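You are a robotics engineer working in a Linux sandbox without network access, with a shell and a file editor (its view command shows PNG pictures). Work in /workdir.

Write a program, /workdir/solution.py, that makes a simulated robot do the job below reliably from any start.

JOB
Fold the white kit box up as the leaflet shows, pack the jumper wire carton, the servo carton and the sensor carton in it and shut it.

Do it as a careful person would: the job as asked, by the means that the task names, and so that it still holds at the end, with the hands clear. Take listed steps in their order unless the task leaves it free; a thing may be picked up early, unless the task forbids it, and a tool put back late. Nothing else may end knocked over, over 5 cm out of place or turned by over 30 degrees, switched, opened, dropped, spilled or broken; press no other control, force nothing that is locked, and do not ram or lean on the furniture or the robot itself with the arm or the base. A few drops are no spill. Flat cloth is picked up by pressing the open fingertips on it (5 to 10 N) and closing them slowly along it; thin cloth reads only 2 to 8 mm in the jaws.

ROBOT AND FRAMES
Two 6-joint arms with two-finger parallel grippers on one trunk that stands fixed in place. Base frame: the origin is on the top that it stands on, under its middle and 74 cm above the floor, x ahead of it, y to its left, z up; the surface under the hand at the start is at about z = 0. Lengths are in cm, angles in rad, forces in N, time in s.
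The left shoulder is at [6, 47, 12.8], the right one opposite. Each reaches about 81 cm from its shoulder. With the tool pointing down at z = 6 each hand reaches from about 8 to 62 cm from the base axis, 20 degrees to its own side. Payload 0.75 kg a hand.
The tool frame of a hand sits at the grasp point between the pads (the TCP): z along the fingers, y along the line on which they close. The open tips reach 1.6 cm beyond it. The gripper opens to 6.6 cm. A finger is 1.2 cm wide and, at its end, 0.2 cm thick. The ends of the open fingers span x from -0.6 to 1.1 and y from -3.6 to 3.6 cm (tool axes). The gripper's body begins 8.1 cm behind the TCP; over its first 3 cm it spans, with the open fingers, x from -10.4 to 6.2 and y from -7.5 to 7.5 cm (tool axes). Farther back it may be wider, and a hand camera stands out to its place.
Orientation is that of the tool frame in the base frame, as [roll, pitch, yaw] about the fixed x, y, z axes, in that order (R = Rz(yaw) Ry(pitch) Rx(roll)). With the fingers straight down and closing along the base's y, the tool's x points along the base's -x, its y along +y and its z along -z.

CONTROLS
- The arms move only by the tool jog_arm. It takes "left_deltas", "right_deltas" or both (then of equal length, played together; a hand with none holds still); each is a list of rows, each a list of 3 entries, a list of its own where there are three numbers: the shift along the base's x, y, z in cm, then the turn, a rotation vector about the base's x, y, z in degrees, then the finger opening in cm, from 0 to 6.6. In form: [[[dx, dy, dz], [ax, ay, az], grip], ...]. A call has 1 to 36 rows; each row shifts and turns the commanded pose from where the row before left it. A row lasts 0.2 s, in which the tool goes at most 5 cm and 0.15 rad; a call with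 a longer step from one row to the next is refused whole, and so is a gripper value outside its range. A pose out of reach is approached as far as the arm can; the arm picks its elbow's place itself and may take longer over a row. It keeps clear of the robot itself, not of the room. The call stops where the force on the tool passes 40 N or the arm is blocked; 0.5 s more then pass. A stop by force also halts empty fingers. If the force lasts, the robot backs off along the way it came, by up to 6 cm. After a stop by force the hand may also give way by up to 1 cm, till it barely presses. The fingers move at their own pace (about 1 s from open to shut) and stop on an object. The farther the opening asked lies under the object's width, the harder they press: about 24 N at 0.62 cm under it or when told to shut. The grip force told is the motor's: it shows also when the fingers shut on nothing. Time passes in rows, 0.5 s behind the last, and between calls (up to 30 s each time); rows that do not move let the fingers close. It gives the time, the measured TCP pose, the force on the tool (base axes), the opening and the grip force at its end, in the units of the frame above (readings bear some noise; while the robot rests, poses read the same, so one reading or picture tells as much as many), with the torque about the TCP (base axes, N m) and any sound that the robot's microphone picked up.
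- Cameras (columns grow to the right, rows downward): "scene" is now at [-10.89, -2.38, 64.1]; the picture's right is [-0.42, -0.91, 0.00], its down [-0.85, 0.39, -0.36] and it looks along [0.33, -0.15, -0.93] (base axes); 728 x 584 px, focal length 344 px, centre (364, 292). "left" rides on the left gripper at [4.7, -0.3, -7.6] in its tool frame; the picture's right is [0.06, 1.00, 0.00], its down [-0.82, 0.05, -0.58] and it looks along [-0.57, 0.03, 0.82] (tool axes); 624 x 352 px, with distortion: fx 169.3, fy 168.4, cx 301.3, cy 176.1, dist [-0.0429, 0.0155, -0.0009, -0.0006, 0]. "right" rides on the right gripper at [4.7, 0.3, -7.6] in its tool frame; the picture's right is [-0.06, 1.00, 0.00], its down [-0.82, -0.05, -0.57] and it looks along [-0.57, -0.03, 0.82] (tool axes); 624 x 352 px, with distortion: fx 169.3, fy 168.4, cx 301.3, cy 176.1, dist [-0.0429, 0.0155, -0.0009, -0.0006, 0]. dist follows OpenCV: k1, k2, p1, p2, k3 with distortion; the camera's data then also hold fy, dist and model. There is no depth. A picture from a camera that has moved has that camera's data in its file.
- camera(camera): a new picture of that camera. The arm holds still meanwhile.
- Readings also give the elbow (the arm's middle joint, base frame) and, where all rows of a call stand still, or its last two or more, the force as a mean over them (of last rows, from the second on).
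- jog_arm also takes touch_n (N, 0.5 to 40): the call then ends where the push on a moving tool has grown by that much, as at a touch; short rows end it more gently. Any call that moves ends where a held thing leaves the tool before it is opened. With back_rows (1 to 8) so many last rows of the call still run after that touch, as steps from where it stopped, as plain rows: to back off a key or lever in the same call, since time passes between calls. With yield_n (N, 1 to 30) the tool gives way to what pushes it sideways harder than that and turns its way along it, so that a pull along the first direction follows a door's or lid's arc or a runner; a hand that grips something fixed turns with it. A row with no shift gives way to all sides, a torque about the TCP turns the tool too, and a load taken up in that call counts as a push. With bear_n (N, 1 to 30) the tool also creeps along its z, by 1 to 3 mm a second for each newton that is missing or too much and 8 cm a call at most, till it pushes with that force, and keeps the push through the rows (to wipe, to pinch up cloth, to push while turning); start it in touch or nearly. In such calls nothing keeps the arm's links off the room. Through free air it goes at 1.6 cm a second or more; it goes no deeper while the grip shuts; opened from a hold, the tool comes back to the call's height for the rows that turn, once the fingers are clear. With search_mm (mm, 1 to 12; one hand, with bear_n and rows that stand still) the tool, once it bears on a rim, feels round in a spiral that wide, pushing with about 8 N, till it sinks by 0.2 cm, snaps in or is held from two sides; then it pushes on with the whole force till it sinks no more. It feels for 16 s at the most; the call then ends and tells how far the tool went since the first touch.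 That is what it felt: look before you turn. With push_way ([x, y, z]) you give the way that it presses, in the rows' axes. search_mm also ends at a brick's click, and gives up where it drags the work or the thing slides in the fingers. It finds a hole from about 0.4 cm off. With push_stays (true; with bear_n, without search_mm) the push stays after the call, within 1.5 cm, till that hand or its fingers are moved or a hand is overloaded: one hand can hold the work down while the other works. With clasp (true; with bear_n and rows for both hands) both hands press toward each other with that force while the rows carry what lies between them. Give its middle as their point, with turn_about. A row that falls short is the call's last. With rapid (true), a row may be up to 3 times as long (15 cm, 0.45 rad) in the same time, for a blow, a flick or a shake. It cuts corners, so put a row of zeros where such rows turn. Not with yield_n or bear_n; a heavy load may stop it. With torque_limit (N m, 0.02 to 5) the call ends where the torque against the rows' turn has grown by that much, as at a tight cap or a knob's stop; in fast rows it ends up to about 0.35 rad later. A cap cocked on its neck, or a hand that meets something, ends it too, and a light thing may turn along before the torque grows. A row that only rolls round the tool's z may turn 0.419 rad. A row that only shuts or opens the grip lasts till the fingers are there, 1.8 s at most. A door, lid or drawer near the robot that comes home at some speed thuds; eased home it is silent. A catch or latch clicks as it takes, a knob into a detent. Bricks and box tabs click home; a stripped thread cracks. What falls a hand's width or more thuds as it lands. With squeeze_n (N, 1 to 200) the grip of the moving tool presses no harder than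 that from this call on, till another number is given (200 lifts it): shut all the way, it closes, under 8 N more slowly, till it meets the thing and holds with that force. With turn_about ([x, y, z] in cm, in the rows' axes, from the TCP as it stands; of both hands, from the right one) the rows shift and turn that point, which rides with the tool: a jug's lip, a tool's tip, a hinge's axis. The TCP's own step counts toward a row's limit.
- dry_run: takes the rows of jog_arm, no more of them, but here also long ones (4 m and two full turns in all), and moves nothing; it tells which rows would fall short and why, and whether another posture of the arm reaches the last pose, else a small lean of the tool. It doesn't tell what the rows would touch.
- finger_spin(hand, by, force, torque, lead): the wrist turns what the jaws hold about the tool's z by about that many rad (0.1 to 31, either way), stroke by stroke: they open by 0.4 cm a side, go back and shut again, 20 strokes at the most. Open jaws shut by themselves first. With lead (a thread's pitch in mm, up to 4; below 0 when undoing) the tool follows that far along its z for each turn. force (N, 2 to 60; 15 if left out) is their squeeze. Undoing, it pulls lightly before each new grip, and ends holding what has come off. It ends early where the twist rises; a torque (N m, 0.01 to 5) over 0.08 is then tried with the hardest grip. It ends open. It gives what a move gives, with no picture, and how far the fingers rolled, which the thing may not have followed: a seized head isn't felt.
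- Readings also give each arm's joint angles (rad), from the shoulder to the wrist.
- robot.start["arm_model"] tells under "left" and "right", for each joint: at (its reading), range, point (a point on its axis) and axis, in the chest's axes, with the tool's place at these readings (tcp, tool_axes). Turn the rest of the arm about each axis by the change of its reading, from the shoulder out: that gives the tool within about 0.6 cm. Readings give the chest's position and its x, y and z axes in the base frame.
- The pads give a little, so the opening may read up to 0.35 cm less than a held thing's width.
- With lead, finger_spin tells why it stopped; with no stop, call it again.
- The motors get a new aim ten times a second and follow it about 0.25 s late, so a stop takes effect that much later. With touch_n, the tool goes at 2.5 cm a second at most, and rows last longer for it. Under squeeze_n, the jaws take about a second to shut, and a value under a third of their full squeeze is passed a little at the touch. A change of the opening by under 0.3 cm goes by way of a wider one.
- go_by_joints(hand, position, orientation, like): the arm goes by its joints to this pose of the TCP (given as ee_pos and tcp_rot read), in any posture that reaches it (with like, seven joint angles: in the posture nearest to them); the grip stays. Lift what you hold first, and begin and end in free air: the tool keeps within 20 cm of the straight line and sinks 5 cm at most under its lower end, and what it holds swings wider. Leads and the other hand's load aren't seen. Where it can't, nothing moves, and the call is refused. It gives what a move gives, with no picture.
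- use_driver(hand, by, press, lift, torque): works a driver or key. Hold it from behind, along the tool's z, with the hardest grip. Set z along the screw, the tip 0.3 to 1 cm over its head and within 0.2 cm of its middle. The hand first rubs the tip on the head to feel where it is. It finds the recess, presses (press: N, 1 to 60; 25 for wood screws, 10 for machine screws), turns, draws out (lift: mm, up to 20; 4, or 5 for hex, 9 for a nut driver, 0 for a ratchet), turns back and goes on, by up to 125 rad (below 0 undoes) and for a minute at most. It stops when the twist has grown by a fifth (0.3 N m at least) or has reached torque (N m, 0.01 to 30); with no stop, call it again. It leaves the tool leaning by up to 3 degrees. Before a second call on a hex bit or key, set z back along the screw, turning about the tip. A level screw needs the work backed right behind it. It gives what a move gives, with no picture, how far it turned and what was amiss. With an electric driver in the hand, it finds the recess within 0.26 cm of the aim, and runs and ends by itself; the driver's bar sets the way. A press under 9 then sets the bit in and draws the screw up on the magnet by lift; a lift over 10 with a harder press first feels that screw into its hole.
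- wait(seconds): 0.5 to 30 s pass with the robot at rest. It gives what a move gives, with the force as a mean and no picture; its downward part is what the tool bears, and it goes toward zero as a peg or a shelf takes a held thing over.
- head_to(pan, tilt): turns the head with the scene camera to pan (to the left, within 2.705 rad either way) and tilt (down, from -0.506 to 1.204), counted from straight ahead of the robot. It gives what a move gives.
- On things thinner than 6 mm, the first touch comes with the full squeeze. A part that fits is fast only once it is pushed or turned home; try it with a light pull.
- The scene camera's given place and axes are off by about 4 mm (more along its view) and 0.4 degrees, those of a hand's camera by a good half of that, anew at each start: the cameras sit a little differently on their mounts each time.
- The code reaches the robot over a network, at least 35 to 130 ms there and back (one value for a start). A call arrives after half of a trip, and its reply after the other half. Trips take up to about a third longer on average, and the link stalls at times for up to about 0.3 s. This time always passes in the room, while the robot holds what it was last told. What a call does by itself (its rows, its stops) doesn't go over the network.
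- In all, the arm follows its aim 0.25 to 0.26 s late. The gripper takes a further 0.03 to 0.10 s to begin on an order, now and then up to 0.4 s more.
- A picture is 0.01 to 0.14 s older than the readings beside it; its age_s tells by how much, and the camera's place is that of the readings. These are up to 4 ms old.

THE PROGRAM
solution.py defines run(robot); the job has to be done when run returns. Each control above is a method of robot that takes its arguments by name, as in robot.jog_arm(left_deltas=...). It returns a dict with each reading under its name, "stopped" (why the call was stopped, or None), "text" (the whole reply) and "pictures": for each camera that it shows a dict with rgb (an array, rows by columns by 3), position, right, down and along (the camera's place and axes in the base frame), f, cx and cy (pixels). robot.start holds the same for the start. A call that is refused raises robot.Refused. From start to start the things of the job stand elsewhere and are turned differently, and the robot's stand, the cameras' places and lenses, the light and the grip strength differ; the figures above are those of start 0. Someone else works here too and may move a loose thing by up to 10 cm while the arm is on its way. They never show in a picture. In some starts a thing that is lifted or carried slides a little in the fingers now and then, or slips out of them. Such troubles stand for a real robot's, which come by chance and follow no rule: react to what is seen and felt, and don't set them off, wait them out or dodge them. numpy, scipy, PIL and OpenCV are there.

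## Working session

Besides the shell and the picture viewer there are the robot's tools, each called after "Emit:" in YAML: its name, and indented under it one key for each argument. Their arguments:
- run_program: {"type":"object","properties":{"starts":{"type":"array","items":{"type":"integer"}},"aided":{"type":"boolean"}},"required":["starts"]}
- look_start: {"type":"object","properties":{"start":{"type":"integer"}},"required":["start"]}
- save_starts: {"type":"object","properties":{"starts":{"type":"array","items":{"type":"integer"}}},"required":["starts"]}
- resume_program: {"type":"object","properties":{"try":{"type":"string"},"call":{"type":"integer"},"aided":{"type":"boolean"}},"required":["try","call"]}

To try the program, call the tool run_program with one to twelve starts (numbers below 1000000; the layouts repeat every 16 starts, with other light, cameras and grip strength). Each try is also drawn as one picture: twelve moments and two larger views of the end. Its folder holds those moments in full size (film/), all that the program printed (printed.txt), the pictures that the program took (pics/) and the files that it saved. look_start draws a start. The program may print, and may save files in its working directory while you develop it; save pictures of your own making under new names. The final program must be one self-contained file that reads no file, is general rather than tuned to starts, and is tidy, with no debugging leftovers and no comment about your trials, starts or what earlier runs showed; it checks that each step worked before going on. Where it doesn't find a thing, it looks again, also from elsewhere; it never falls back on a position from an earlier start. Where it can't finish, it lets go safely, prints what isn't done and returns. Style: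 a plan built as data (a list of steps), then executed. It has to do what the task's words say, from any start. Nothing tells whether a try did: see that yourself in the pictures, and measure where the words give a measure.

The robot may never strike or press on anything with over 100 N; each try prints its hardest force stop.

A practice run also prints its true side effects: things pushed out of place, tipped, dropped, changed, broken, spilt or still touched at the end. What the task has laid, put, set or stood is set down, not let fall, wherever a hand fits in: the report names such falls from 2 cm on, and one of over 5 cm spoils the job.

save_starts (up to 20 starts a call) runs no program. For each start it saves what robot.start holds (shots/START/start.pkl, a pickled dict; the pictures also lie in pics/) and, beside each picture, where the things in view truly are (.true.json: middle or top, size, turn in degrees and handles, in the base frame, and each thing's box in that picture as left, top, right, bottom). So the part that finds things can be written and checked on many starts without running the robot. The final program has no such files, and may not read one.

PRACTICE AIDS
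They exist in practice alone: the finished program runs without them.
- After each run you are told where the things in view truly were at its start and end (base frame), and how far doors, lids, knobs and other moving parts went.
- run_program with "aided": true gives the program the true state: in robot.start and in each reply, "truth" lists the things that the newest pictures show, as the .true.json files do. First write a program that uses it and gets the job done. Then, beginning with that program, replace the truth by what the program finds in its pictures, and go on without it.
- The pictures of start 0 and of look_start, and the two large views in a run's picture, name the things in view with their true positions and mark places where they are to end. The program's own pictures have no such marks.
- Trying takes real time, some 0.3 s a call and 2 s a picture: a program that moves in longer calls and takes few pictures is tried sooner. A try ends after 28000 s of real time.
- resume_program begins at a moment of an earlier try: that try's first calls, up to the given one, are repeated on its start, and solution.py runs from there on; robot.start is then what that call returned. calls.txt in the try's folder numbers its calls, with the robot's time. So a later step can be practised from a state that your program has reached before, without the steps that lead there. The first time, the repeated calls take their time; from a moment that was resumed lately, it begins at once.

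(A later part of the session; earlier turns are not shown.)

```bash
cd /workdir; cat src/d_belief.py src/e_room.py src/f_rig.py
```

```text
# ---------------------------------------------------------------- what is believed

def finger_rim(gap):
    """Points on the fingers' edges as the hand's camera sees them, the way along each edge and a point inside."""
    tip_a, tip_b = vec(-0.14, -0.01, 1.61), vec(0.89, 0, 1.65)
    edges = [(tip_a, tip_b), (tip_a, tip_a + (-1.09, 0.31, -3)), (tip_b, tip_b + (0.53, 1.56, -3))]
    rows = [np.array([a + u * (b - a), a + (u + 0.02) * (b - a), (0.4, 0.3, 1.0)]) + gap / 2 * Y
            for a, b in edges for u in np.linspace(0.2, 0.8, 7)]
    return np.concatenate([rows, np.array(rows) * (1, -1, 1)]).transpose(1, 0, 2)


class Belief:
    """The box's place and creases and the errors of joints and cameras, as one Kalman filter fed by edges."""

    KEYS = ["x", "y", "yaw"] + FOLDS
    BOX = slice(0, 17)
    JOINTS = {"left": slice(17, 23), "right": slice(23, 29)}
    MOUNT = {"left": slice(29, 35), "right": slice(35, 41), "scene": slice(41, 47)}
    SHAKE = [0.06] * 3 + [0.25] * 3  # how far a hand's camera may be off in a single picture

    def __init__(self, start):
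        mount = [0.17, 0.17, 0.28, 0.25, 0.25, 0.25]
        self.x = np.zeros(47)
        self.P = np.diag(np.r_[[0.01] * 17, [1.5] * 12, mount * 2, 0.4, 0.4, 0.6, 0.4, 0.4, 0.4] ** 2)
        self.mounts = {}
        for hand in HANDS:
            p, R = read_pose(start, hand)
            picture = start["pictures"][hand]
            self.mounts[hand] = (R.T @ (picture["position"] - p), R.T @ camera_axes(picture))

    @property
    def box(self):
        return self.box_of(self.x)

    @staticmethod
    def box_of(x):
        return Box(*x[:3], dict(zip(FOLDS, x[3:17])))

    def errors(self, hand):
        return self.x[self.JOINTS[hand]] * DEG

    def doubt(self, key):
        i = self.KEYS.index(key)
        return math.sqrt(self.P[i, i])

    def expect(self, key, value, doubt):
        """Forgets what was known of a crease or of the box's place, and starts from this value."""
        i = self.KEYS.index(key)
        self.P[i, :] = self.P[:, i] = 0
        self.x[i], self.P[i, i] = value, doubt ** 2

    def loosen(self, doubts):
        for key, doubt in doubts.items():
            i = self.KEYS.index(key)
            self.P[i, i] += doubt ** 2

    def touch(self, arm, point, height):
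        """Takes in that a point of the tool, in its own axes, rests at this height."""
        links = chain(arm.hand, arm.q + self.errors(arm.hand))
        at, H = links.p + links.R @ point, np.zeros(47)
        H[self.JOINTS[arm.hand]] = levers(links, at)[2] * DEG
        if abs(height - at[2]) < 0.6:
            gain = self.P @ H / (H @ self.P @ H + 0.05 ** 2)
            self.x, self.P = self.x + gain * (height - at[2]), self.P - np.outer(gain, H @ self.P)

    def place_camera(self, view, camera, arm, x):
        """Puts the view's camera where x has it. Gives the tool's chain and the twist of the camera for each unknown."""
        p, R = view.told
        links, moves = None, np.zeros((len(x), 6))
        if arm:
            offset, tilt = self.mounts[camera]
            links = chain(camera, arm.q + x[self.JOINTS[camera]] * DEG)
            links = links._replace(p=links.p + links.R @ x[47:50], R=links.R @ rotmat(x[50:] * DEG))
            p, R = links.p + links.R @ offset, links.R @ tilt
            moves[self.JOINTS[camera]] = [twist(a, at) for a, at in zip(links.axes, links.points)]
            moves[47:] = twists(links.R, links.p)
        off = x[self.MOUNT[camera]]
        view.p, view.R = p + R @ off[:3], R @ rotmat(off[3:] * DEG)
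        moves[self.MOUNT[camera]] = twists(view.R, view.p)
        return links, moves

    def see(self, camera, picture, arm=None):
        """Fits all that is believed to the edges in a picture. Gives the view and, for each panel, how many of
        its edge points were found in place and how many should show."""
        view = View(picture)
        prior, P = np.r_[self.x, np.zeros(6)], np.diag(np.r_[np.zeros(47), self.SHAKE] ** 2)
        P[:47, :47] = self.P
        x, after, weight = prior.copy(), P, np.linalg.inv(P)

        def measure(x, panel, own, rim):
            """The points' places and how each moves across the camera's view for each unknown."""
            links, moves = self.place_camera(view, camera, arm, x)
            box = self.box_of(x)
            R, t = (np.array(part)[panel] for part in zip(*box.frames.values()))
            points = np.vstack([np.einsum("nij,nj->ni", R, own) + t] + ([rim @ links.R.T + links.p] if len(rim) else []))
            moves = -moves
            moves[self.BOX] = box.twists()
            acts = np.zeros((len(points), len(x)))
            acts[:len(own)] = 1
            acts[:len(own), 3:17] = CARRIES[panel]
            acts[:, self.MOUNT[camera]] = 1
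            return points, moves, acts

        def jacobian(points, out, moves, acts):
            slopes = view.slopes(points, out)
            return np.c_[slopes, np.cross(points, slopes)] @ moves.T * acts

        for limit in (40, 24, 14, 8, 5, 3):
            links, _ = self.place_camera(view, camera, arm, x)
            panel, own, uv, out = silhouette(view, self.box_of(x))
            rim = np.zeros((0, 3))
            if links:
                rim, onward, inward = finger_rim(arm.gap)
                tips, onward, inward = (view.pixels(q @ links.R.T + links.p) for q in (rim, onward, inward))
                ways = (onward - tips)[:, ::-1] * (1, -1)
                ways *= np.sign(((tips - inward) * ways).sum(1, keepdims=True)) / np.linalg.norm(ways, axis=1)[:, None]
                uv, out = np.vstack([uv, tips]), np.vstack([out, ways])
            if not len(own):
                return Sight(view, dict.fromkeys(NAMES, 0), dict.fromkeys(NAMES, 0), uv, np.zeros(len(uv), bool))
            points, moves, acts = measure(x, panel, own, rim)
            J = jacobian(points, out, moves, acts)
            reach = np.clip(3 * np.sqrt(((J @ P) * J).sum(1)), 3, limit)
            off, found = np.zeros(len(uv)), np.zeros(len(uv), bool)
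            for part, fits in ((slice(0, len(own)), card_on_table), (slice(len(own), None), finger_on_card)):
                if len(uv[part]):
                    off[part], found[part] = find_edges(view, uv[part], out[part], math.ceil(reach[part].max()), fits)
            found &= np.abs(off) <= reach
            goal = uv + off[:, None] * out
            for k in range(3):
                points, moves, acts = measure(x, panel, own, rim)
                J, miss = jacobian(points, out, moves, acts), ((goal - view.pixels(points)) * out).sum(1)
                scale = np.maximum(0.6, reach / (2 + 2 * k))
                w = found / (1 + (miss / scale) ** 2) ** 2 / (3 * scale) ** 2
                after = np.linalg.inv(J.T @ (w[:, None] * J) + weight)
                x = x + after @ (J.T @ (w * miss) + weight @ (prior - x))
        good = found & (np.abs(((goal - view.pixels(measure(x, panel, own, rim)[0])) * out).sum(1)) < 1.3)
        self.x, self.P = x[:47], (after + after.T)[:47, :47] / 2
        counts = [np.bincount(which, minlength=len(NAMES)) for which in (panel[good[:len(own)]], panel)]
        return Sight(view, *(dict(zip(NAMES, count)) for count in counts), uv, good)


Sight = namedtuple("Sight", "view found shown uv good")


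def read_pose(reading, hand):
    return (np.array(reading[hand + "_ee_pos"], float),
            Rotation.from_euler("xyz", reading[hand + "_tcp_rot"]).as_matrix())


# ---------------------------------------------------------------- room for the hands

FINGER = np.array([[(-0.3, 0, 0.9), (1.0, 0.4, 1.63)], [(-0.7, 0.1, 0), (1.15, 0.9, 0.9)],
                   [(-1.6, 0.15, -2.3), (1.9, 1.9, 0)], [(-2.7, 0.35, -7.6), (3, 2.7, -2.3)]])
BODY = np.array([[(-3, -7.5, -10.1), (3, 7.5, -7.6)], [(3, -2, -9.8), (6.2, 2, -7.3)],
                 [(-10.5, -2.3, -14.8), (-3, 2.3, -9.7)], [(-3.3, -3.7, -22), (3.3, 3.7, -10.1)]])
TRUNK = [(vec(0, 0, z), 5.3) for z in (0, 1.5)] + [(vec(-0.35 * max(0, z - 9), 0, z), 3.2) for z in range(4, 50, 2)]
Solid = namedtuple("Solid", "p R blocks points")


def edge_points(blocks, step=2.0):
    """Points along the edges of blocks, each given by its lowest and its highest corner."""
    out = []
    for low, high in blocks:
        grid = np.stack(np.meshgrid(*[np.linspace(a, b, math.ceil((b - a) / step) + 1)
                                      for a, b in zip(low, high)]), -1).reshape(-1, 3)
        out.append(grid[((grid == low) | (grid == high)).sum(1) >= 2])
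    return np.vstack(out)


FINGER_POINTS, BODY_POINTS = edge_points(FINGER), edge_points(BODY)


def solid(p, R, blocks):
    blocks = np.array(blocks, float)
    return Solid(p, R, blocks, edge_points(blocks) @ R.T + p)


def gripper(pose, fingers=True):
    """The hand as a solid."""
    blocks, points = BODY, BODY_POINTS
    if fingers:
        one, rim = FINGER + pose.grip / 2 * Y, FINGER_POINTS + pose.grip / 2 * Y
        blocks = np.vstack([blocks, one, np.sort(one * (1, -1, 1), 1)])
        points = np.vstack([points, rim, rim * (1, -1, 1)])
    return Solid(pose.p, pose.R, blocks, points @ pose.R.T + pose.p)


def forearm(hand, pose):
    """The middles of balls of radius 4 that fill the forearm."""
    elbow, wrist = chain(hand, joints(hand, pose.p, pose.R)).points[2:4]
    return np.linspace(wrist, elbow, 10)


def distances(thing, points):
    """How far each point lies outside the solid."""
    own = ((points - thing.p) @ thing.R)[:, None]
    out = np.maximum(thing.blocks[:, 0] - own, own - thing.blocks[:, 1])
    return (np.linalg.norm(np.maximum(out, 0), axis=2) + np.minimum(out.max(2), 0)).min(1)


def apart(a, b):
    return min(distances(a, b.points).min(), distances(b, a.points).min())


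def between_hands(poses):
    """The room between the two hands and their forearms."""
    a, b = (gripper(poses[hand]) for hand in HANDS)
    arm_a, arm_b = (forearm(hand, poses[hand]) for hand in HANDS)
    return min(apart(a, b), distances(a, arm_b).min() - 4, distances(b, arm_a).min() - 4,
               np.linalg.norm(arm_a[:, None] - arm_b, axis=2).min() - 8)


def off_trunk(hand, pose):
    middles, radii = (np.array(part) for part in zip(*TRUNK))
    return min((distances(gripper(pose), middles) - radii).min(),
               (np.linalg.norm(forearm(hand, pose)[:, None] - middles, axis=2) - radii).min() - 4)


def off_things(hand, pose, things):
    own, arm = gripper(pose), forearm(hand, pose)
    return min([min(apart(own, thing), distances(thing, arm).min() - 4) for thing in things], default=99.0)


def panel_solids(box):
    """The box's panels that stand above the table, as solids."""
    out = []
    for name, (R, t) in box.frames.items():
        if box.corners(name)[:, 2].max() > 1:
            outline = np.array(PANELS[name].outline)
            out.append(solid(t, R, [[(*outline.min(0), -HALF), (*outline.max(0), HALF)]]))
    return out

# ---------------------------------------------------------------- moving the arms

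TIP = vec(0.3, 0, 1.63)  # the middle between the fingertips, in the tool's axes
OPEN = 6.6
STIFFNESS = vec(165, 250, 400, 45, 120, 20) * 100  # N cm for each rad


def tip_of(pose):
    return pose.p + pose.R @ TIP


def between(a, b, share):
    """The pose so far along the way on which the fingertips go straight."""
    R = rotmat(share * rotvec(b.R @ a.R.T)) @ a.R
    return Pose(tip_of(a) + share * (tip_of(b) - tip_of(a)) - R @ TIP, R, b.grip)


def trace(start, poses, step):
    """The path through the poses as one pose for each row."""
    out = []
    for a, b in zip([start] + poses, poses):
        angle = norm(rotvec(b.R @ a.R.T))
        n = max(1, math.ceil(max(norm(tip_of(b) - tip_of(a)) / step, angle / min(0.11, 0.1 * step)) - 0.01))
        out += [between(a, b, (k + 1) / n) for k in range(n)]
    return out


class Arm:
    """One arm's command and readings. Its soft joints trail and sag; that is learned and given in advance."""

    def __init__(self, hand, reading):
        self.hand = hand
        self.read(reading)
        self.aim = Pose(*read_pose(reading, hand), min(OPEN, max(0.0, self.gap)))
        self.way, self.push, self.known = np.zeros(6), np.zeros(3), False
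        # For each joint the trail and the sag for each 40 cm of lever, then the error of the command as kept here.
        self.servo = np.r_[vec(0.2, 0.85, 0.48, 0.2, 0.27, 0.24, 0, -1, -0.3, -0.8, -0.4, 0) * DEG, np.zeros(6)]
        self.P = np.diag(np.r_[vec(0.05, 0.25, 0.1, 0.05, 0.05, 0.05, 0, 0.2, 0.15, 0.3, 0.3, 0) * DEG, np.zeros(6)] ** 2)
        self.lost(0.6, 0.5)

    def read(self, reading):
        self.q = joints(self.hand, *read_pose(reading, self.hand))
        self.gap = float(reading[self.hand + "_finger_gap"])
        self.force = np.array(reading[self.hand + "_ft_force"], float)

    def lost(self, cm, degrees):
        """Notes that the command is known only so well."""
        self.servo[12:], self.P[12:], self.P[:, 12:] = 0, 0, 0
        self.P[12:, 12:] = np.diag(([cm] * 3 + [degrees * DEG] * 3)) ** 2

    def stopped(self):
        """After a stop the command is where the tool was; unless it leans on something, it has sagged since."""
        links = chain(self.hand, self.q)
        sag = self.servo[6:12] * levers(links, links.p)[2] / 40
        sunk = np.sign(sag) * np.maximum(np.abs(sag) - self.servo[:6] / 2, 0) * (self.push[2] > -5)
        self.aim, self.known = Pose(*chain(self.hand, self.q - sunk)[:2], self.aim.grip), False

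    def command(self, q, way, push):
        """The pose to ask for, so that joints which turn this way come to rest at q and the tips push so."""
        links = chain(self.hand, q)
        torque = push @ levers(links, tip_of(links))
        lead = self.servo[:6] * way - self.servo[6:12] * levers(links, links.p)[2] / 40 + torque / STIFFNESS
        return chain(self.hand, q + lead)

    def plan(self, path, errors, push, lead):
        """The commands for a path of true poses, a row each; an empty path lets the joints rest.
        The push and the share of the trail that is given in advance may be lists, spread over the path."""
        if not path:
            if self.push.any() or not self.way.any():
                return [self.aim]
            self.way = np.zeros(6)
            return [Pose(*self.command(self.q, self.way, self.push)[:2], self.aim.grip)]
        self.begun, at, out, pushes, leads = self.q, self.q, [], np.reshape(push, (-1, 3)), np.ravel(lead)
        for k, pose in enumerate(path):
            q = joints(self.hand, pose.p, pose.R) - errors
            self.way = np.clip(self.way + (q - at) / (0.07 * DEG), -1, 1)
            force = pushes[k * len(pushes) // len(path)]
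            force = force + (self.push - force) * max(0, 1 - (k + 1) / min(3, len(path)))
            out.append(Pose(*self.command(q, self.way * leads[k * len(leads) // len(path)], force)[:2], pose.grip))
            at = q
        self.push = force
        return out

    def row(self, pose):
        """The row toward this command, cut to what one row may do."""
        shift, spin = pose.p - self.aim.p, rotvec(pose.R @ self.aim.R.T)
        share = min(1, 4.9 / max(norm(shift), 1e-9), 0.148 / max(norm(spin), 1e-9))
        self.aim = Pose(self.aim.p + share * shift, rotmat(share * spin) @ self.aim.R, pose.grip)
        return [(share * shift).tolist(), (share * spin / DEG).tolist(), float(pose.grip)]

    def learn(self):
        """Corrects trail, sag and command by where a free move came to rest."""
        links = chain(self.hand, self.q)
        lever = levers(links, links.p)
        H = np.c_[np.diag(-self.way), np.diag(lever[2] / 40), np.linalg.inv(np.vstack([lever, links.axes.T]))]
        miss = self.q - joints(self.hand, self.aim.p, self.aim.R) - H @ self.servo
        sure = (np.abs(self.way) > 0.99) & ((self.q - self.begun) * self.way > 0.3 * DEG)
        scatter = np.diag(np.r_[np.zeros(12), [0.11] * 3, [0.2 * DEG] * 3] ** 2)
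        spread = H @ (self.P + scatter) @ H.T + np.diag((0.1 * DEG + np.where(sure, 0, self.servo[:6])) ** 2)
        surprise = miss @ np.linalg.solve(spread, miss)
        self.known &= surprise < 60
        if surprise < 25:
            gain = self.P @ H.T @ np.linalg.inv(spread)
            self.servo += gain @ miss
            self.P -= gain @ H @ self.P
            self.aim = Pose(self.aim.p + self.servo[12:15], rotmat(self.servo[15:]) @ self.aim.R, self.aim.grip)
            self.servo[12:] = 0


class Rig:
    """The robot, moved in true poses and seen through what is believed."""

    load = None  # the carton in the fingers

    def __init__(self, robot):
        self.robot = robot
        self.arms = {hand: Arm(hand, robot.start) for hand in HANDS}
        self.belief = Belief(robot.start)
        self.reply = robot.start

    @property
    def box(self):
        return self.belief.box

    def call(self, control, **arguments):
        reply = getattr(self.robot, control)(**arguments)
        if "left_ee_pos" in reply:
            self.reply = reply
            for arm in self.arms.values():
                arm.read(reply)
        return reply

    def pose(self, hand):
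        arm = self.arms[hand]
        return Pose(*chain(hand, arm.q + self.belief.errors(hand))[:2], arm.aim.grip)

    def move(self, paths, step=3.0, push=None, lead=1.0, free=True, **options):
        """Takes each hand through its poses, so many cm a row, with the tips pushing as told for that hand."""
        plans = {}
        for hand, arm in self.arms.items():
            path = trace(self.pose(hand), list(paths.get(hand, [])), step)
            if path and min(spare(hand, pose) for pose in path) < -0.03:
                raise Trouble(f"the {hand} hand can't reach where it has to go")
            plans[hand] = arm.plan(path, self.belief.errors(hand), (push or {}).get(hand, np.zeros(3)), lead)
        count, first = max(map(len, plans.values())), 0
        while first < count:
            rows, last = {hand: [] for hand in HANDS}, min(count, first + 34)
            for k in range(first, first + 36):
                wanted = {hand: plan[min(k, last - 1, len(plan) - 1)] for hand, plan in plans.items()}
                if k >= last and all(norm(wanted[h].p - self.arms[h].aim.p) < 1e-3 for h in HANDS):
                    break
                for hand, arm in self.arms.items():
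                    rows[hand].append(arm.row(wanted[hand]))
            moving = {hand + "_deltas": rows[hand] for hand in HANDS if hand in paths or np.any(rows[hand][0][0])}
            cut = self.jog(**moving, **options)
            first = min(first + cut - 1, count - 1) if cut else last
        for hand in paths:
            if free and not self.arms[hand].push.any():
                self.arms[hand].learn()

    def jog(self, **arguments):
        """Plays rows. If card that springs out of the fingers cuts them short, gives the number of that row."""
        stopped = self.call("jog_arm", **arguments)["stopped"]
        if not stopped:
            return 0
        for arm in self.arms.values():
            arm.stopped()
        if "left the tool" in stopped and not self.load:
            return int(re.search(r"\d+", stopped).group())
        for arm in self.arms.values():
            arm.way, arm.push = np.zeros(6), np.zeros(3)
        raise Trouble(f"a move was stopped ({stopped})")

    def anchor(self, hand):
        """Sets the arm's command outright, in free air, so that it is known."""
        arm = self.arms[hand]
        p, R = arm.command(arm.q, np.zeros(6), np.zeros(3))[:2]
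        self.call("go_by_joints", hand=hand, position=p.tolist(),
                  orientation=Rotation.from_matrix(R).as_euler("xyz").tolist())
        arm.aim, arm.way, arm.known = Pose(p, R, arm.aim.grip), np.zeros(6), True
        arm.lost(0.04, 0.05)

    def bear(self, hand, extra):
        """Lets a hand that rests on something push by so much more."""
        arm = self.arms[hand]
        links = chain(hand, arm.q)
        q = joints(hand, arm.aim.p, arm.aim.R) + extra @ levers(links, tip_of(links)) / STIFFNESS
        arm.push = arm.push + extra
        self.jog(**{hand + "_deltas": [arm.row(Pose(*chain(hand, q)[:2], arm.aim.grip))]})

    def look(self, camera):
        picture = self.call("camera", camera=camera)["pictures"][camera]
        return self.belief.see(camera, picture, self.arms.get(camera))
```

```bash
cd /workdir; cat src/g_site.py src/h_hands.py src/i_fold.py src/x_dev.py; for i in 15 16 17 18; do echo "## $i"; cat exp/e$i.py; done
```

```text
# ---------------------------------------------------------------- poses at the box

class Site:
    """Axes at the box: u across it and away from the trunk, v toward the lid, z up from the table. Where the lid
    lies to the robot's right they are a mirror image, and the hands change roles."""

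    def __init__(self, box):
        self.box, self.mirror = box, 1 if math.cos(box.yaw * DEG) > 0 else -1
        self.R = box.R * (self.mirror, 1, 1)
        self.front, self.back = HANDS[::-self.mirror]

    def name(self, part, s=0):
        return named(part, s * self.mirror) if s else part

    def fold(self, part, s=0):
        return self.box.folds[self.name(part, s)]

    def at(self, point):
        return self.box.centre + self.R @ point

    def own(self, point):
        return (point - self.box.centre) @ self.R

    def on(self, part, s, point):
        """Where a point of the flat blank is now, in these axes."""
        return self.own(self.box.on(self.name(part, s), vec(*point) * (self.mirror, 1, 1)))

    def pose(self, point, axes, grip=0.0, finger=None):
        """The pose that has the middle of the fingertips at the point, or the tip of the finger on that side."""
        tips = point - (grip / 2 * np.sign(axes[:, 1] @ finger) * axes[:, 1] if finger is not None else 0)
        R = self.R @ axes * (1, self.mirror, 1)
        return Pose(self.at(tips) - R @ TIP, R, grip)


def slant(yaw, lean_u=0.0, lean_v=0.0):
    """A tool's axes, with its camera toward the yaw and its body leaning so far along u and v."""
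    return frame(-vec(math.tan(lean_u * DEG), math.tan(lean_v * DEG), 1), turn(Z, yaw - 90) @ X)


def sole(axes):
    """How far the lowest corner of a fingertip lies under its middle."""
    return 0.52 * abs(axes[2, 0]) + 0.2 * abs(axes[2, 1])


def swing(hinge, out, degrees, radius, under=0.0):
    """The point of a panel that has swung up from the table about the hinge; under is taken from its middle plane."""
    c, s = math.cos(degrees * DEG), math.sin(degrees * DEG)
    return hinge + out * (radius * c + under * s) + Z * (radius * s - under * c)

# ---------------------------------------------------------------- the hands at work

def other(hand):
    return HANDS[hand == HANDS[0]]


def lifted(pose, height, grip=None):
    return Pose(pose.p + height * Z, pose.R, pose.grip if grip is None else grip)


def sweep(hand, a, b):
    """Poses from a to b with the fingertips going straight and the wrist turning as its joints allow."""
    qa, qb = (joints(hand, pose.p, pose.R) for pose in (a, b))
    n = max(1, math.ceil(max(norm(tip_of(b) - tip_of(a)) / 4, np.abs(qb - qa)[3:].max() / 0.3)))
    axes = [chain(hand, qa + (qb - qa) * (k + 1) / n).R for k in range(n - 1)] + [b.R]
    return [Pose(tip - R @ TIP, R, b.grip) for tip, R in zip(np.linspace(tip_of(a), tip_of(b), n + 1)[1:], axes)]


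class Hands(Rig):
    """The robot's hands, kept clear of each other and of what stands on the table."""

    obstacles = []

    @property
    def site(self):
        return Site(self.box)

    def room(self, hand, pose, things):
        """The least room round a hand at this pose; a joint near its end counts as want of room."""
        return min(between_hands({hand: pose, other(hand): self.pose(other(hand))}), off_trunk(hand, pose),
                   off_things(hand, pose, things), 1 + 20 * spare(hand, pose))

    def travel(self, hand, goal):
        """Takes a free hand to a pose, by the shortest of several ways that leaves it room."""
        def room(pose):
            return min(self.room(hand, pose._replace(grip=grip), things) for grip in {now.grip, goal.grip})

        now, things = self.pose(hand), self.obstacles + panel_solids(self.box)
        need = min(2.0, room(now) - 0.3, room(goal) - 0.3)
        if self.room(hand, goal, self.obstacles) < 0.2:
            rooms(self, "goal", hand, [goal])  # DEV
            raise Trouble(f"the {hand} hand has no room where it has to go")
        ways = []
        for height in (0, 9, 13, 18, 26):
            for back in (0, 8, 16):
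                vias = [pose._replace(p=pose.p + max(0, height - tip_of(pose)[2]) * Z) for pose in (now, goal)]
                vias[1:1] = [pose._replace(p=pose.p - back * SIDE[hand] * Y) for pose in vias if back]
                stops = [now] + vias + [goal]
                ways.append([pose for a, b in zip(stops, stops[1:]) if a is not b for pose in sweep(hand, a, b)])
        best = (-99, None)
        for way in sorted(ways, key=lambda way: len(trace(now, way, 4))):
            least = 99
            for pose in trace(now, way, 2):
                least = min(least, room(pose))
                if least <= best[0]:
                    break
            else:
                best = (least, way)
                if least >= need:
                    break
        if best[0] < min(need, 0.6):
            raise Trouble(f"the {hand} hand has no free way")
        self.move({hand: best[1]}, step=4)
        if not self.arms[hand].known:
            self.anchor(hand)
            self.move({hand: [goal]})

    def stroke(self, hand, *path, step=1.0, push=None, lead=1.0, **options):
        """Moves a hand that touches the work."""
        if min(self.room(hand, pose, self.obstacles) for pose in path) < 0.2:
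            rooms(self, "work", hand, path)  # DEV
            raise Trouble(f"the {hand} hand has no room for its work")
        self.move({hand: path}, step, {hand: push} if push is not None else None, lead, free=False, **options)

    def press(self, hand, pose, force):
        """Sets the fingertips down on the pose and leaves them pressing."""
        self.travel(hand, lifted(pose, 2))
        self.stroke(hand, pose, pose, pose, push=(8 - force) * Z)
        for _ in range(2):
            missing = force - self.arms[hand].force[2]
            if abs(missing) > 2.5:
                self.bear(hand, -np.clip(missing, -10, 10) * Z)

    def lift(self, hand, height=3.0):
        self.stroke(hand, lifted(self.pose(hand), height))

    def park(self, hand):
        self.travel(hand, Pose(vec(20, -33 * SIDE[hand], 20), slant(180), self.arms[hand].aim.grip))

# ---------------------------------------------------------------- folding

class Folder(Hands):
    """The moves that fold the box."""

    def fingertip(self, hand, way=None):
        """Where the fingertips are at the box: their middle, or the tip of the finger on that side."""
        pose, site = self.pose(hand), self.site
        across = pose.R[:, 1] * (0 if way is None else np.sign(pose.R[:, 1] @ site.R @ way))
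        return site.own(tip_of(pose) + self.arms[hand].gap / 2 * across)

    def hold(self, hand, spots, work, force=18):
        """Holds the card down with the fingertips on one of the spots, leaving the other hand room for its work."""
        site, things = self.site, self.obstacles + panel_solids(self.box)
        way, best = -1 if hand == site.front else 1, (-99, None)
        for (u, v), lean_v, lean_u, yaw in itertools.product(spots, (22, 33, 10), (0, -14, 14), (90, 60, 120, 20, 160)):
            axes = slant(yaw * way, lean_u, lean_v * way)
            pose = site.pose(vec(u, v, 2 * HALF + sole(axes)), axes)
            least = min(1 + 20 * spare(hand, pose), off_trunk(hand, pose), 1 + off_things(hand, pose, things))
            for busy in work:
                if least > best[0]:
                    least = min(least, between_hands({hand: pose, other(hand): busy}))
            best = max(best, (least, pose), key=lambda pair: pair[0])
            if best[0] > 2.5:
                break
        print("   hold room %.1f" % best[0], site.own(tip_of(best[1])))  # DEV
        if best[0] < 0.8:
            raise Trouble("the card can't be held down")
        self.press(hand, best[1], force)

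    def scoop(self, hand, edge, pushes, out, axes):
        """Lifts a flat panel so that it stays ajar: a fingertip on the table presses against its edge, till the card
        gives way a little, and takes it along the given places of the edge, pushing as told at each."""
        def pose(point):
            return self.site.pose(point + (sole(axes) - HALF) * Z, axes, OPEN, out)

        start = pose(edge[0] + 0.55 * out)
        self.travel(hand, lifted(start, 2))
        self.look(hand)
        self.stroke(hand, *[pose(edge[0] + 0.55 * out)] * 2, step=0.7, push=-3 * Z)
        self.belief.touch(self.arms[hand], self.pose(hand).R.T @ (self.site.at(self.fingertip(hand, out)) - self.pose(hand).p), sole(axes) - 0.05)
        self.trail = [self.fingertip(hand, out) - edge[0]]
        way = self.site.R @ out
        self.stroke(hand, *[pose(edge[0] - 0.1 * out)] * 3, push=-8 * way - 1.5 * Z)
        for _ in range(4):
            depth = (self.fingertip(hand, out) - edge[0]) @ out
            self.trail.append(round(depth, 2))
            if depth < -0.2 or max(norm(arm.force) for arm in self.arms.values()) > 27:
                break
            self.bear(hand, -3.5 * way)
        depth = (self.fingertip(hand, out) - edge[0]) @ out
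        self.show("pressed " + " ".join(map(str, self.trail)), hand, other(hand), finger=out)
        self.stroke(hand, *[pose(point + depth * out) for point in edge[1:]], push=pushes @ self.site.R.T, step=1.2)
        self.show("arc", hand, finger=out)
        self.stroke(hand, pose(edge[-1] + 1.3 * unit(edge[-1] - edge[0] + 6 * out)), step=0.7)

    def bend(self, hand, name, hinge, out, width, axes, top, seconds):
        """Raises a flat panel, reaches under it and holds it bent over."""
        def pose(degrees, radius):
            return self.site.pose(swing(hinge, out, degrees, radius, 0.1), axes(26), 3.0, out)

        def reached():
            tip = self.fingertip(hand, out) - hinge
            return math.degrees(math.atan2(tip[2], tip @ out)) + 1.6

        angles = [2, 5, 10, 17, 25, 33, 41, 49]
        for _ in range(6):
            self.scoop(hand, [swing(hinge, out, a, width) for a in [0] + angles],
                       np.array([(8 - 0.07 * a) * (hinge - swing(hinge, out, 0.5 * a, 1)) for a in angles]), out, axes(7))
            self.stroke(hand, pose(40, width + 1.5), pose(20, width + 1.2), pose(4, width + 1), step=1.5)
            self.stroke(hand, *[pose(a, width - 0.9) for a in np.linspace(4, top, 20)])
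            self.show("over %.1f" % reached(), hand, finger=out)
            if self.box.folds[name] > 60:
                break
            self.lift(hand)
        else:
            raise Trouble(f"the edge of the {name} can't be caught")
        for _ in range(4):
            if reached() > top - 1.5 or max(norm(arm.force) for arm in self.arms.values()) > 31:
                break
            self.bear(hand, 3.5 * self.site.R @ (swing(hinge, out, top + 90, 1) - hinge))
            self.show("bear %.1f" % reached(), hand, finger=out)
        self.call("wait", seconds=seconds)
        back = 0.45 * top
        self.stroke(hand, *[pose(a, width - 0.9) for a in np.linspace(top - 10, back, 6)], pose(back, width + 1.5), step=2)
        self.show("off")

    def fold_side(self, s, top=152):
        site = self.site
        axes = slant(-90, -10 * s, -32)
        self.press(site.front, site.pose(vec(-5.8 * s, 0, 2 * HALF + sole(axes)), axes), 18)
        hinge = vec(9.15 * s, self.fingertip(site.front)[1], HALF)
        self.bend(site.back, site.name("side", s), hinge, s * X, 5.11, lambda lean: slant(90, s * lean, 0.6 * (lean - 7)), top, 30)
        self.park(site.back)
        self.lift(site.front, 5)

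    def fold_ear(self, hand, s, end, top, seconds):
        """Pinches an ear and turns it about its crease."""
        side, ear = named("side", s), named("back ear" if end > 0 else "front ear", s)

        def pose(degrees, grip):
            shape = Box(0, 0, 0, {side: 89, ear: degrees})
            axes = shape.frames[ear][0] @ frame(-s * X, -s * end * Z)
            return self.site.pose(shape.on(ear, (12.1 * s, 12.4 * end, 0)), axes, grip)

        start = self.site.fold("back ear" if end > 0 else "front ear", s)
        spots = [(-3 * s, -6), (0, -6)] if end > 0 else [(0, 4), (0, 6)]
        self.hold(other(hand), spots, [pose(a, 2.6) for a in np.linspace(start, top, 8)])
        self.travel(hand, lifted(pose(start, 3.4), 4))
        self.look(hand)
        self.stroke(hand, pose(start, 3.4), *[pose(start, 0)] * 5); self.show("pinched", hand)
        self.stroke(hand, *[pose(a, 0) for a in np.linspace(start + 10, top, 18)], step=1.2)
        self.look(hand); self.show("top", hand)
        self.call("wait", seconds=seconds)
        self.stroke(hand, *[pose(a, 0) for a in np.linspace(top - 10, 90, 6)], *[pose(90, 2.6)] * 3, lifted(pose(90, 2.6), 4), step=1.2)
        self.look(hand); self.show("off")

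    def shift(self, hand, s, v, x, y, yaw):
        """Takes the box by a standing side to another place on the table."""
        def pose(site, grip):
            shape = Box(0, 0, 0, {named("side", s): 90})
            axes = shape.frames[named("side", s)][0] @ frame(-s * X, -s * end * Z)
            return site.pose(shape.on(named("side", s), (12.1 * s, v, 0)), axes, grip)

        end, goal = -1 if hand == self.site.front else 1, Site(Box(x, y, yaw))
        self.travel(hand, lifted(pose(self.site, 2.6), 4))
        self.look(hand)
        self.stroke(hand, pose(self.site, 2.6), *[pose(self.site, 0)] * 4)
        self.stroke(hand, pose(goal, 0), *[pose(goal, 2.6)] * 3, lifted(pose(goal, 2.6), 4))

    def on_front(self, wall, top, inner, along, under=0.2):
        """The point on the inner wall's outer face, so far from its crease."""
        return Box(0, 0, 0, {"front": wall, "top": top, "inner": inner}).on("inner", (self.middle, -14.45 - along, -under))

    def raise_front(self):
        """The finger lets the wall lift early, so that the crease under the top strip gives way before the other."""
        def pose(point, lean=24, grip=3.0):
            return self.site.pose(point, slant(0, 0, -lean), grip, -Y)

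        hand, self.middle = self.site.front, 0
        self.hold(self.site.back, [(0, 4)], [pose(vec(0, -8.9, 2.5), 0, 1), pose(self.on_front(92, 75, 20, 3.9))])
        self.middle = self.fingertip(self.site.back)[0]
        lift = [(0, 0, 0), (0, 1, 1), (0, 2.5, 2.5), (0, 5, 5), (1, 9, 9), (4, 13, 13), (9, 20, 14), (15, 32, 14), (22, 48, 14), (28, 62, 14)]
        edge = [self.on_front(*state, 4.95, 0) for state in lift]
        states = [(0, 5, 2), (8, 14, 4), (20, 22, 8), (41, 34, 12), (60, 48, 14), (76, 62, 14), (86, 72, 14)]
        for _ in range(3):
            self.scoop(hand, edge, np.outer([8, 8, 8, 7, 5, 4, 4, 4, 4], Y), -Y, slant(0, 0, -7))
            self.stroke(hand, *[pose(vec(self.middle, v, z)) for v, z in ((-17, 9.5), (-20.5, 5.5), (-20.6, 0.7))], step=2)
            self.show("ajar")
            self.stroke(hand, *[pose(self.on_front(*state, 3.8)) for state in states]); self.show("over", hand, finger=-Y)
            if self.box.folds["front"] > 40:
                break
            self.lift(hand)
        self.call("wait", seconds=3)
        self.stroke(hand, *[pose(self.on_front(*state, 3.8)) for state in states[:1:-1]], step=1.5)
        self.lift(hand, 4)
        self.show("off")

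    def roll_front(self):
        """One finger backs the front wall while the other turns the inner wall in; a pinch then sends the tabs home."""
        def pose(wall, top, inner, along, lean):
            shape = Box(0, 0, 0, {"front": wall, "top": top, "inner": inner})
            tip = shape.on("inner", (self.middle, -14.45 - along, -0.2))
            gap = np.clip((tip[1] + 9.3) / math.cos(lean * DEG), 1.2, 5) if wall > 80 else 4.4
            return self.site.pose(tip, slant(0, 0, -lean), gap, Y)

        hand, folds = self.site.front, self.box.folds
        wall, top, inner = (folds[name] for name in ("front", "top", "inner"))
        self.travel(hand, pose(wall - 16, top - 10, inner, 4, 25))
        for state in ((wall, top, inner, 4, 25), (70, 55, 12, 4, 25), (86, 80, 15, 3.8, 25), (86, 95, 25, 3.5, 25), (86, 95, 48, 3.2, 17), (86, 92, 62, 3.2, 6)):
            self.stroke(hand, pose(*state), step=0.6); self.show(str(np.round(state)), hand, finger=Y)
        self.lift(self.site.back); self.park(self.site.back)
        low = lambda grip, z=1.4, lean=0: self.site.pose(vec(self.middle, -9.0 + max(grip, 1.4) / 2, z), slant(0, 0, lean), grip)
        self.stroke(hand, *[low(4.2, 2.8)] * 3, *[low(4.2, lean=5)] * 2); self.show("low", hand)
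        self.stroke(hand, *[low(g, lean=5) for g in (3.4, 2.6, 1.8, 1.0, 0, 0)]); self.show("shut", hand)
        for lean in (-4, -12, -3, 7, -12, 7):
            self.stroke(hand, *[low(0, lean=lean)] * 2); self.show(f"rock {lean}", hand)
            if self.box.folds["top"] > 85 and self.box.folds["inner"] > 85: break
        self.stroke(hand, *[low(3.0)] * 4); self.show("open")
        self.lift(hand, 6)

# ================= DEV ONLY
import pickle, copy, os, traceback
np.set_printoptions(precision=2, suppress=True, linewidth=200)
_out = open("out.txt", "w")
_print = print
def print(*a): _print(*a, file=_out, flush=True)
TN={'front wall':'front','wall top':'top','inner wall':'inner','back wall':'back','lid flap':'flap','right lid wing':'right wing','left lid wing':'left wing'}
SHORT={'front':'F','top':'T','inner':'I','back':'B','lid':'L','flap':'P','right side':'S+','left side':'S-','right front ear':'fe+','left front ear':'fe-','right back ear':'be+','left back ear':'be-','right wing':'W+','left wing':'W-'}
class Dev(Job if 'Job' in globals() else Folder):
    feed = False
    def __init__(s, robot):
        s.robot = robot; s.log = []; s.hist = []; s.true = {}; s.things = {}; s.tilt = 0
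        t = robot.start["time_s"]
        if t > 1:
            H = pickle.load(open("/workdir/state.pkl", "rb")); k = min(range(len(H)), key=lambda i: abs(H[i][0] - t) - 1e-6 * i)
            s.hist = H[:k + 1]; print("resumed", H[k][0], t); s.restore(H[k][1]); s.reply = robot.start; s.resumed = True
        else:
            super().__init__(robot); s.resumed = False
        s.note(robot.start)
    def dump(s):
        d = {k: v for k, v in s.__dict__.items() if k not in ("robot", "log", "hist", "reply", "arms", "belief")}
        d["arms"] = {h: {**a.__dict__, "aim": tuple(a.aim)} for h, a in s.arms.items()}; d["belief"] = s.belief.__dict__
        def plain(v):
            if isinstance(v, tuple) and hasattr(v, "_fields"): return ("NT", type(v).__name__, [plain(x) for x in v])
            if isinstance(v, dict): return {k: plain(x) for k, x in v.items()}
            if isinstance(v, list): return [plain(x) for x in v]
            return v
        return copy.deepcopy(plain(d))
    def restore(s, d):
        def rich(v):
            if isinstance(v, tuple) and len(v) == 3 and isinstance(v[0], str) and v[0] == "NT": return globals()[v[1]](*[rich(x) for x in v[2]])
            if isinstance(v, dict): return {k: rich(x) for k, x in v.items()}
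            if isinstance(v, list): return [rich(x) for x in v]
            return v
        d = rich(copy.deepcopy(d)); s.arms = {}
        for h, a in d.pop("arms").items():
            s.arms[h] = Arm.__new__(Arm); s.arms[h].__dict__.update(a); s.arms[h].aim = Pose(*a["aim"]); s.arms[h].__dict__.setdefault("known", True)
        s.belief = Belief.__new__(Belief); s.belief.__dict__.update(d.pop("belief")); s.__dict__.update(d)
    def mark(s): s.hist.append((s.reply["time_s"], s.dump()))
    def note(s, r):
        for t in r.get("truth", []):
            k = t["name"].replace("white kit box ", ""); k = TN.get(k, k)
            if k == "white kit box": s.true.update(x=t["centre"][0], y=t["centre"][1], yaw=t["yaw"]); s.tilt = t["tilt"]; s.bz = t["centre"][2]
            elif k in FOLDS: s.true[k] = t["now"]
            else: s.things[k] = t
    def sync(s):
        """take the truth as a measurement"""
        B = s.belief
        for k, v in s.true.items():
            i = B.KEYS.index(k); e = v - B.x[i]
            if k == "yaw":
                e = (e + 180) % 360 - 180
                if abs(e) > 0.7: B.expect(k, B.x[i] + e, 0.4)
            elif k in "xy":
                last = getattr(s, "last" + k, None)
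                if last is None: B.expect(k, v, 0.05)
                elif v != last: B.x[i] += v - last; B.P[i, i] += 0.04 ** 2
                setattr(s, "last" + k, v)
            else: B.expect(k, v, 0.3)
    def call(s, control, **a):
        r = super().call(control, **a); s.note(r); s.calls = getattr(s, "calls", 0) + 1
        if s.feed: s.sync()
        extra = [l for l in r.get("text", "").split("\n") if not l.startswith(("time_s", "left_", "right_", "chest", "head", "left joints", "right joints", "stops so far"))]
        if extra and control != "camera": print("   !", r.get("time_s"), [e[:150] for e in extra])
        if control == "camera":
            cam = a["camera"]
            s.log.append(dict(cam=cam, pic=r["pictures"][cam], r={k: v for k, v in s.reply.items() if k not in ("pictures", "truth", "text")}, true=dict(s.true), things=dict(s.things), x=s.belief.x.copy(), P=s.belief.P.copy(), mounts=s.belief.mounts, tag=getattr(s, "tag", "")))
        return r
    def bear(s, *a): super().bear(*a); s.mark()
    def move(s, *a, **k):
        ok = super().move(*a, **k); s.mark(); return ok
    def look(s, cam):
        S = super().look(cam); s.log[-1].update(x1=s.belief.x.copy(), uv=S.uv, good=S.good); s.mark(); return S
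    def show(s, tag, *hs, finger=None):
        txt = ""; b = s.site; T = s.true; old = getattr(s, "shown", {})
        for h in hs:
            P = s.pose(h); pt = tip_of(P) + (0 if finger is None else s.arms[h].gap / 2 * P.R[:, 1] * np.sign(P.R[:, 1] @ b.R @ finger)); txt += f" |{h[0]} {b.own(pt).round(2)} F={(s.arms[h].force @ b.R).round().astype(int)} g={s.arms[h].gap:.1f}"
        print(f"#{getattr(s,'calls',0)} {s.reply['time_s']:.0f}s {tag} ({T.get('x')},{T.get('y')},{T.get('yaw')},t{s.tilt})", " ".join(f"{SHORT[k]}={v:.1f}" for k, v in T.items() if k in FOLDS and abs(v - old.get(k, 0)) > 1.2), txt)
        s.shown = {k: (v if abs(v - old.get(k, 0)) > 1.2 else old.get(k, 0)) for k, v in T.items()}
    def save(s):
        pickle.dump(s.log, open("log.pkl", "wb")); pickle.dump(s.hist, open("state.pkl", "wb"))
def run(robot):
    A = Dev(robot)
    try: experiment(A)
    except Exception: print("\n".join(l for l in traceback.format_exc().split("\n") if "~~" not in l and "^^" not in l)[-600:])
    A.save()
def begin(A):
    A.feed = True; A.call("head_to", pan=0, tilt=1.2)
    for h in HANDS: A.anchor(h)
    A.move({h: [Pose(vec(20, -33 * SIDE[h], 20), slant(180), OPEN)] for h in HANDS}); A.look("scene")
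def rooms(A, tag, h, poses):
    o = other(h); print("   room", tag, "hands %.1f trunk %.1f spare %.2f" % (min(between_hands({h: p, o: A.pose(o)}) for p in poses), min(off_trunk(h, p) for p in poses), min(spare(h, p) for p in poses)))
## 15
def hold_at(A, hand, u, v, lean_u=0, lean_v=32):
    way = -1 if hand == A.site.front else 1; axes = slant(90 * way, lean_u, lean_v * way)
    A.press(hand, A.site.pose(vec(u, v, 2 * HALF + sole(axes)), axes), 18)
def experiment(A):
    begin(A); S = A.site; F, L = S.front, S.back
    A.fold_side(1); A.fold_side(-1); A.look("scene"); A.show("SIDES")
    for s in (1, -1):
        hold_at(A, F, -3 * s, -6); A.fold_ear(L, s, 1, 150, 20); A.park(L); A.lift(F, 6)
    A.park(F); A.look("scene"); A.show("BACK EARS")
    A.shift(L, 1, 0, 22.5, 8.5, 0); A.look("scene"); A.show("SHIFT")
    for s in (1, -1):
        hold_at(A, L, 0, 4, 0, 16); A.fold_ear(F, s, -1, 150, 20); A.park(F); A.lift(L, 6)
    A.look("scene"); A.show("FRONT EARS")
    A.raise_front(); A.look(F); A.roll_front(); A.park(F); A.look("scene"); A.show("done")
## 16
def experiment(A):
    S = A.site; F, L = S.front, S.back
    for s in (1, -1):
        A.fold_ear(L, s, 1, 150, 20); A.park(L); A.lift(F, 6)
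    A.park(F); A.look("scene"); A.show("BACK EARS")
    A.shift(L, 1, 0, 22.5, 8.5, 0); A.look("scene"); A.show("SHIFT")
    for s in (1, -1):
        A.fold_ear(F, s, -1, 150, 20); A.park(F); A.lift(L, 6)
    A.look("scene"); A.show("FRONT EARS")
    A.raise_front(); A.look(F); A.roll_front(); A.park(F); A.look("scene"); A.show("done")
## 17
def experiment(A):
    S = A.site; F, L = S.front, S.back
    A.raise_front(); A.look(F); A.roll_front(); A.look(F); A.park(F); A.look("scene"); A.show("done")
## 18
def experiment(A):
    S = A.site; F, L = S.front, S.back; hand = F; out = -Y; axes = slant(0, 0, -7); A.middle = 0
    A.hold(L, [(0, 4)], [A.site.pose(vec(0, -8.9, 2.5), slant(0), 1, -Y)]); A.middle = A.fingertip(L)[0]
    pose = lambda point: A.site.pose(point + (sole(axes) - HALF) * Z, axes, OPEN, out)
    edge = [A.on_front(*st, 4.95, 0) for st in [(0, 0, 0), (0, 1, 1), (0, 2.5, 2.5), (0, 5, 5), (1, 9, 9)]]
    for k, (pre, bears, pushes) in enumerate([(8, 0, (8, 8, 8, 6)), (8, 2, (8, 8, 7, 4)), (8, 2, (15, 14, 11, 7)), (14, 0, (14, 14, 11, 7))] * 3):
        A.travel(hand, lifted(pose(edge[0] + 0.55 * out), 2))
        if k % 4 == 0: A.look(hand)
        A.stroke(hand, *[pose(edge[0] + 0.55 * out)] * 2, step=0.7, push=-3 * Z); f0 = A.arms[hand].force.round()
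        way = A.site.R @ out
        A.stroke(hand, *[pose(edge[0] - 0.1 * out)] * 3, push=-pre * way - 1.5 * Z)
        for _ in range(bears): A.bear(hand, -3.5 * way)
        depth = (A.fingertip(hand, out) - edge[0]) @ out; f1 = A.arms[hand].force.round()
        A.stroke(hand, *[pose(p + depth * out) for p in edge[1:]], push=np.outer(pushes, -way), step=1.2)
        print(pre, bears, pushes, f0, f1, "depth %.2f" % depth, "end", A.fingertip(hand, out) - edge[-1], A.arms[hand].force.round(), [A.true[n] for n in ("front", "top", "inner")])
        A.stroke(hand, pose(edge[-1] + 1.3 * out), step=0.7)
    print(A.arms[F].servo[:12] / DEG)
```

```bash
cd /workdir; cat dev.py fake.py; ls runs/056_start13 runs/056_start13/film; cat shots/13/pics/*scene.true.json | head -c 3500
```

```text
import pickle,sys,glob,json,time
for f in sorted(glob.glob('/workdir/src/[a-w]_*.py')): exec(open(f).read())
np.set_printoptions(precision=2,suppress=True,linewidth=200)
TN={'front wall':'front','wall top':'top','inner wall':'inner','back wall':'back','lid flap':'flap','right lid wing':'right wing','left lid wing':'left wing'}
def things(truth): return {t['name'].replace('white kit box ',''):t for t in truth}
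def true_state(truth,st=None):
    T=things(truth); st=dict(st or {})
    if 'white kit box' in T:
        b=T['white kit box']; st.update(x=b['centre'][0],y=b['centre'][1],yaw=b['yaw'])
    for k,t in T.items():
        if TN.get(k,k) in FOLDS: st[TN.get(k,k)]=t['now']
    return st
def sheet(ims,cols,name='pics/a.png',scale=1):
    h=max(i.shape[0] for i in ims); w=max(i.shape[1] for i in ims); rows=-(-len(ims)//cols)
    S=np.zeros((h*rows,w*cols,3),np.uint8)
    for k,i in enumerate(ims): S[k//cols*h:k//cols*h+i.shape[0],k%cols*w:k%cols*w+i.shape[1]]=i
    cv2.imwrite('/workdir/'+name,cv2.resize(S,None,fx=scale,fy=scale,interpolation=cv2.INTER_AREA if scale<1 else cv2.INTER_CUBIC)[...,::-1])
def load(run,f='log.pkl'): return pickle.load(open(glob.glob(f'/workdir/runs/{run}*')[0]+'/'+f,'rb'))
def start(s): return pickle.load(open(f'/workdir/shots/{s}/start.pkl','rb'))
def truth0(s): return json.load(open(f'/workdir/shots/{s}/pics/000_scene.true.json'))['things']
def draw(s):
    im=s.view.rgb.copy()
    for p,g in zip(s.uv,s.good): cv2.circle(im,tuple(int(round(a)) for a in p),1,(0,255,0) if g else (255,0,0),-1)
    return im
"""offline kinematic run of an experiment from a saved state: python3 fake.py eN run [time]"""
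import sys, glob, pickle, os, time
os.chdir('/tmp')
src = "".join(open(f).read() for f in sorted(glob.glob('/workdir/src/[a-x]_*.py'))) + open(f'/workdir/exp/{sys.argv[1]}.py').read()
exec(compile(src, 'solution', 'exec'))
print = _print
class Fake(Dev):
    def __init__(s, run, t):
        H = pickle.load(open(glob.glob(f'/workdir/runs/{run}*')[0] + '/state.pkl', 'rb')); k = min(range(len(H)), key=lambda i: abs(H[i][0] - t) - 1e-6 * i)
        s.restore(H[k][1]); s.reply = {"time_s": H[k][0]}; s.log = []; s.hist = []
    def call(s, control, **a): return s.reply
    def look(s, cam): pass
    def bear(s, *a): pass
    def anchor(s, h): s.arms[h].known = True
    def show(s, *a, **k): print("  ", a[0])
    def move(s, paths, step=3.0, push=None, lead=1.0, free=True, **o):
        for h, p in paths.items():
            path = trace(s.pose(h), list(p), step)
            if min(spare(h, q) for q in path) < -0.03: raise Trouble("reach")
            a = s.arms[h]; a.q = joints(h, path[-1].p, path[-1].R) - s.belief.errors(h); a.aim = path[-1]; a.gap = path[-1].grip
if __name__ == "__main__":
    A = Fake(sys.argv[2], float(sys.argv[3]) if len(sys.argv) > 3 else 1e9)
    t0 = time.time(); experiment(A); print("ok %.1f s" % (time.time() - t0))
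runs/056_start13:
calls.txt
film
film.png
log.pkl
out.txt
pics
printed.txt
solution.py
state.pkl

runs/056_start13/film:
00_398s.png
01_398s.png
02_398s.png
03_420s.png
04_420s.png
05_443s.png
06_443s.png
07_467s.png
08_467s.png
09_483s.png
10_483s.png
11_483s.png
{"time_s": 0.0, "things": [{"name": "white kit box", "centre": [18.2, 14.4, 0.2], "size": [18.3, 17.3, 0.3], "yaw": -1.0, "tilt": 0, "foot_top_z": [0.0, 0.3], "box": [271, 247, 346, 315]}, {"name": "jumper wire carton", "centre": [11.3, -16.4, 0.9], "size": [9.6, 4.2, 1.8], "yaw": -61.0, "tilt": 0, "foot_top_z": [0.0, 1.8], "box": [414, 288, 458, 322]}, {"name": "white kit box inside", "top": [18.2, 14.6, 0.3], "size": [15.6, 13.6], "yaw": -1.0}, {"name": "servo carton", "centre": [1.3, -18.0, 1.0], "size": [5.8, 4.0, 2.0], "yaw": -139.0, "tilt": 0, "foot_top_z": [0.0, 2.0], "box": [430, 331, 463, 363]}, {"name": "sensor carton", "centre": [31.7, -15.8, 1.0], "size": [6.2, 4.4, 2.0], "yaw": 161.0, "tilt": 0, "foot_top_z": [0.0, 2.0], "box": [415, 219, 438, 246]}, {"name": "box leaflet", "centre": [48.7, 17.8, 13.3], "size": [42.0, 19.3, 26.5], "yaw": -70.0, "tilt": 0, "foot_top_z": [0.0, 26.5], "box": [191, 55, 386, 230]}, {"name": "white kit box right side", "centre": [29.9, 14.3, 0.2], "moves": "turns", "axis": [-0.01, -1.0, 0.0], "pivot": [27.4, 14.3, 0.2], "now": 0.0, "shut_open": [90.0, 0.0], "box": [282, 230, 346, 248]}, {"name": "white kit box right front ear", "centre": [29.8, 3.0, 0.2], "handles": [[29.3, 0.8, 0.2]], "moves": "turns", "axis": [-1.0, 0.01, 0.0], "pivot": [29.9, 6.0, 0.2], "now": -0.0, "shut_open": [90.0, 0.0], "box": [345, 232, 368, 248]}, {"name": "white kit box inner wall", "centre": [18.0, -2.5, 0.2], "handles": [[18.0, -4.2, 0.2]], "moves": "turns", "axis": [-1.0, 0.01, 0.0], "pivot":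 [18.0, 0.0, 0.2], "now": -0.0, "shut_open": [90.0, 0.0], "box": [367, 249, 388, 314]}, {"name": "white kit box right back ear", "centre": [30.1, 25.5, 0.2], "handles": [[29.7, 27.7, 0.2]], "moves": "turns", "axis": [1.0, -0.01, 0.0], "pivot": [30.1, 22.6, 0.2], "now": 0.0, "shut_open": [90.0, 0.0], "box": [261, 231, 285, 246]}, {"name": "white kit box front wall", "centre": [18.1, 3.2, 0.2], "moves": "turns", "axis": [-1.0, 0.01, 0.0], "pivot": [18.1, 5.8, 0.2], "now": -0.0, "shut_open": [90.0, 0.0], "box": [343, 248, 366, 316]}, {"name": "white kit box wall top", "centre": [18.0, 0.3, 0.2], "moves": "turns", "axis": [-1.0, 0.01, 0.0], "pivot": [18.0, 0.7, 0.2], "now": -0.0, "shut_open": [90.0, 0.0], "box": [364, 249, 368, 314]}, {"name": "white kit box back wall", "centre": [18.4, 25.7, 0.2], "moves": "turns", "axis": [1.0, -0.01, 0.0], "pivot": [18.3, 23.1, 0.2], "now": -0.0, "shut_open": [90.0, 0.0], "box": [250, 246, 281, 313]}, {"name": "label printer power button", "centre": [48.1, -40.2, 8.3], "handles": [[47.9, -40.2, 8.3]], "moves": "slides", "axis": [1.0, -0.03, 0.0], "now": -0.0, "shut_open": [0.0, 0.2]}, {"name": "white kit box right lid wing", "centre": [29.2, 36.6, 0.2], "handles": [[30.7, 37.7, 0.2]], "moves": "turns", "axis": [-0.01, -1.0, 0.0], "pivot": [27.2, 36.3, 0.2], "now": 0.0, "shut_open": [90.0, 0.0], "box": [203, 233, 260, 248]}, {"name": "white kit box left side", "centre": [6.5, 14.6, 0.2], "moves": "turns", "axis": [0.01, 1.0, 0.0], "pivot": [9.1, 14.6, 0.2], "now": 0.0, "shut_open": [90.0, 0.0], "box": [269, 313, 342, 335]}]}
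```

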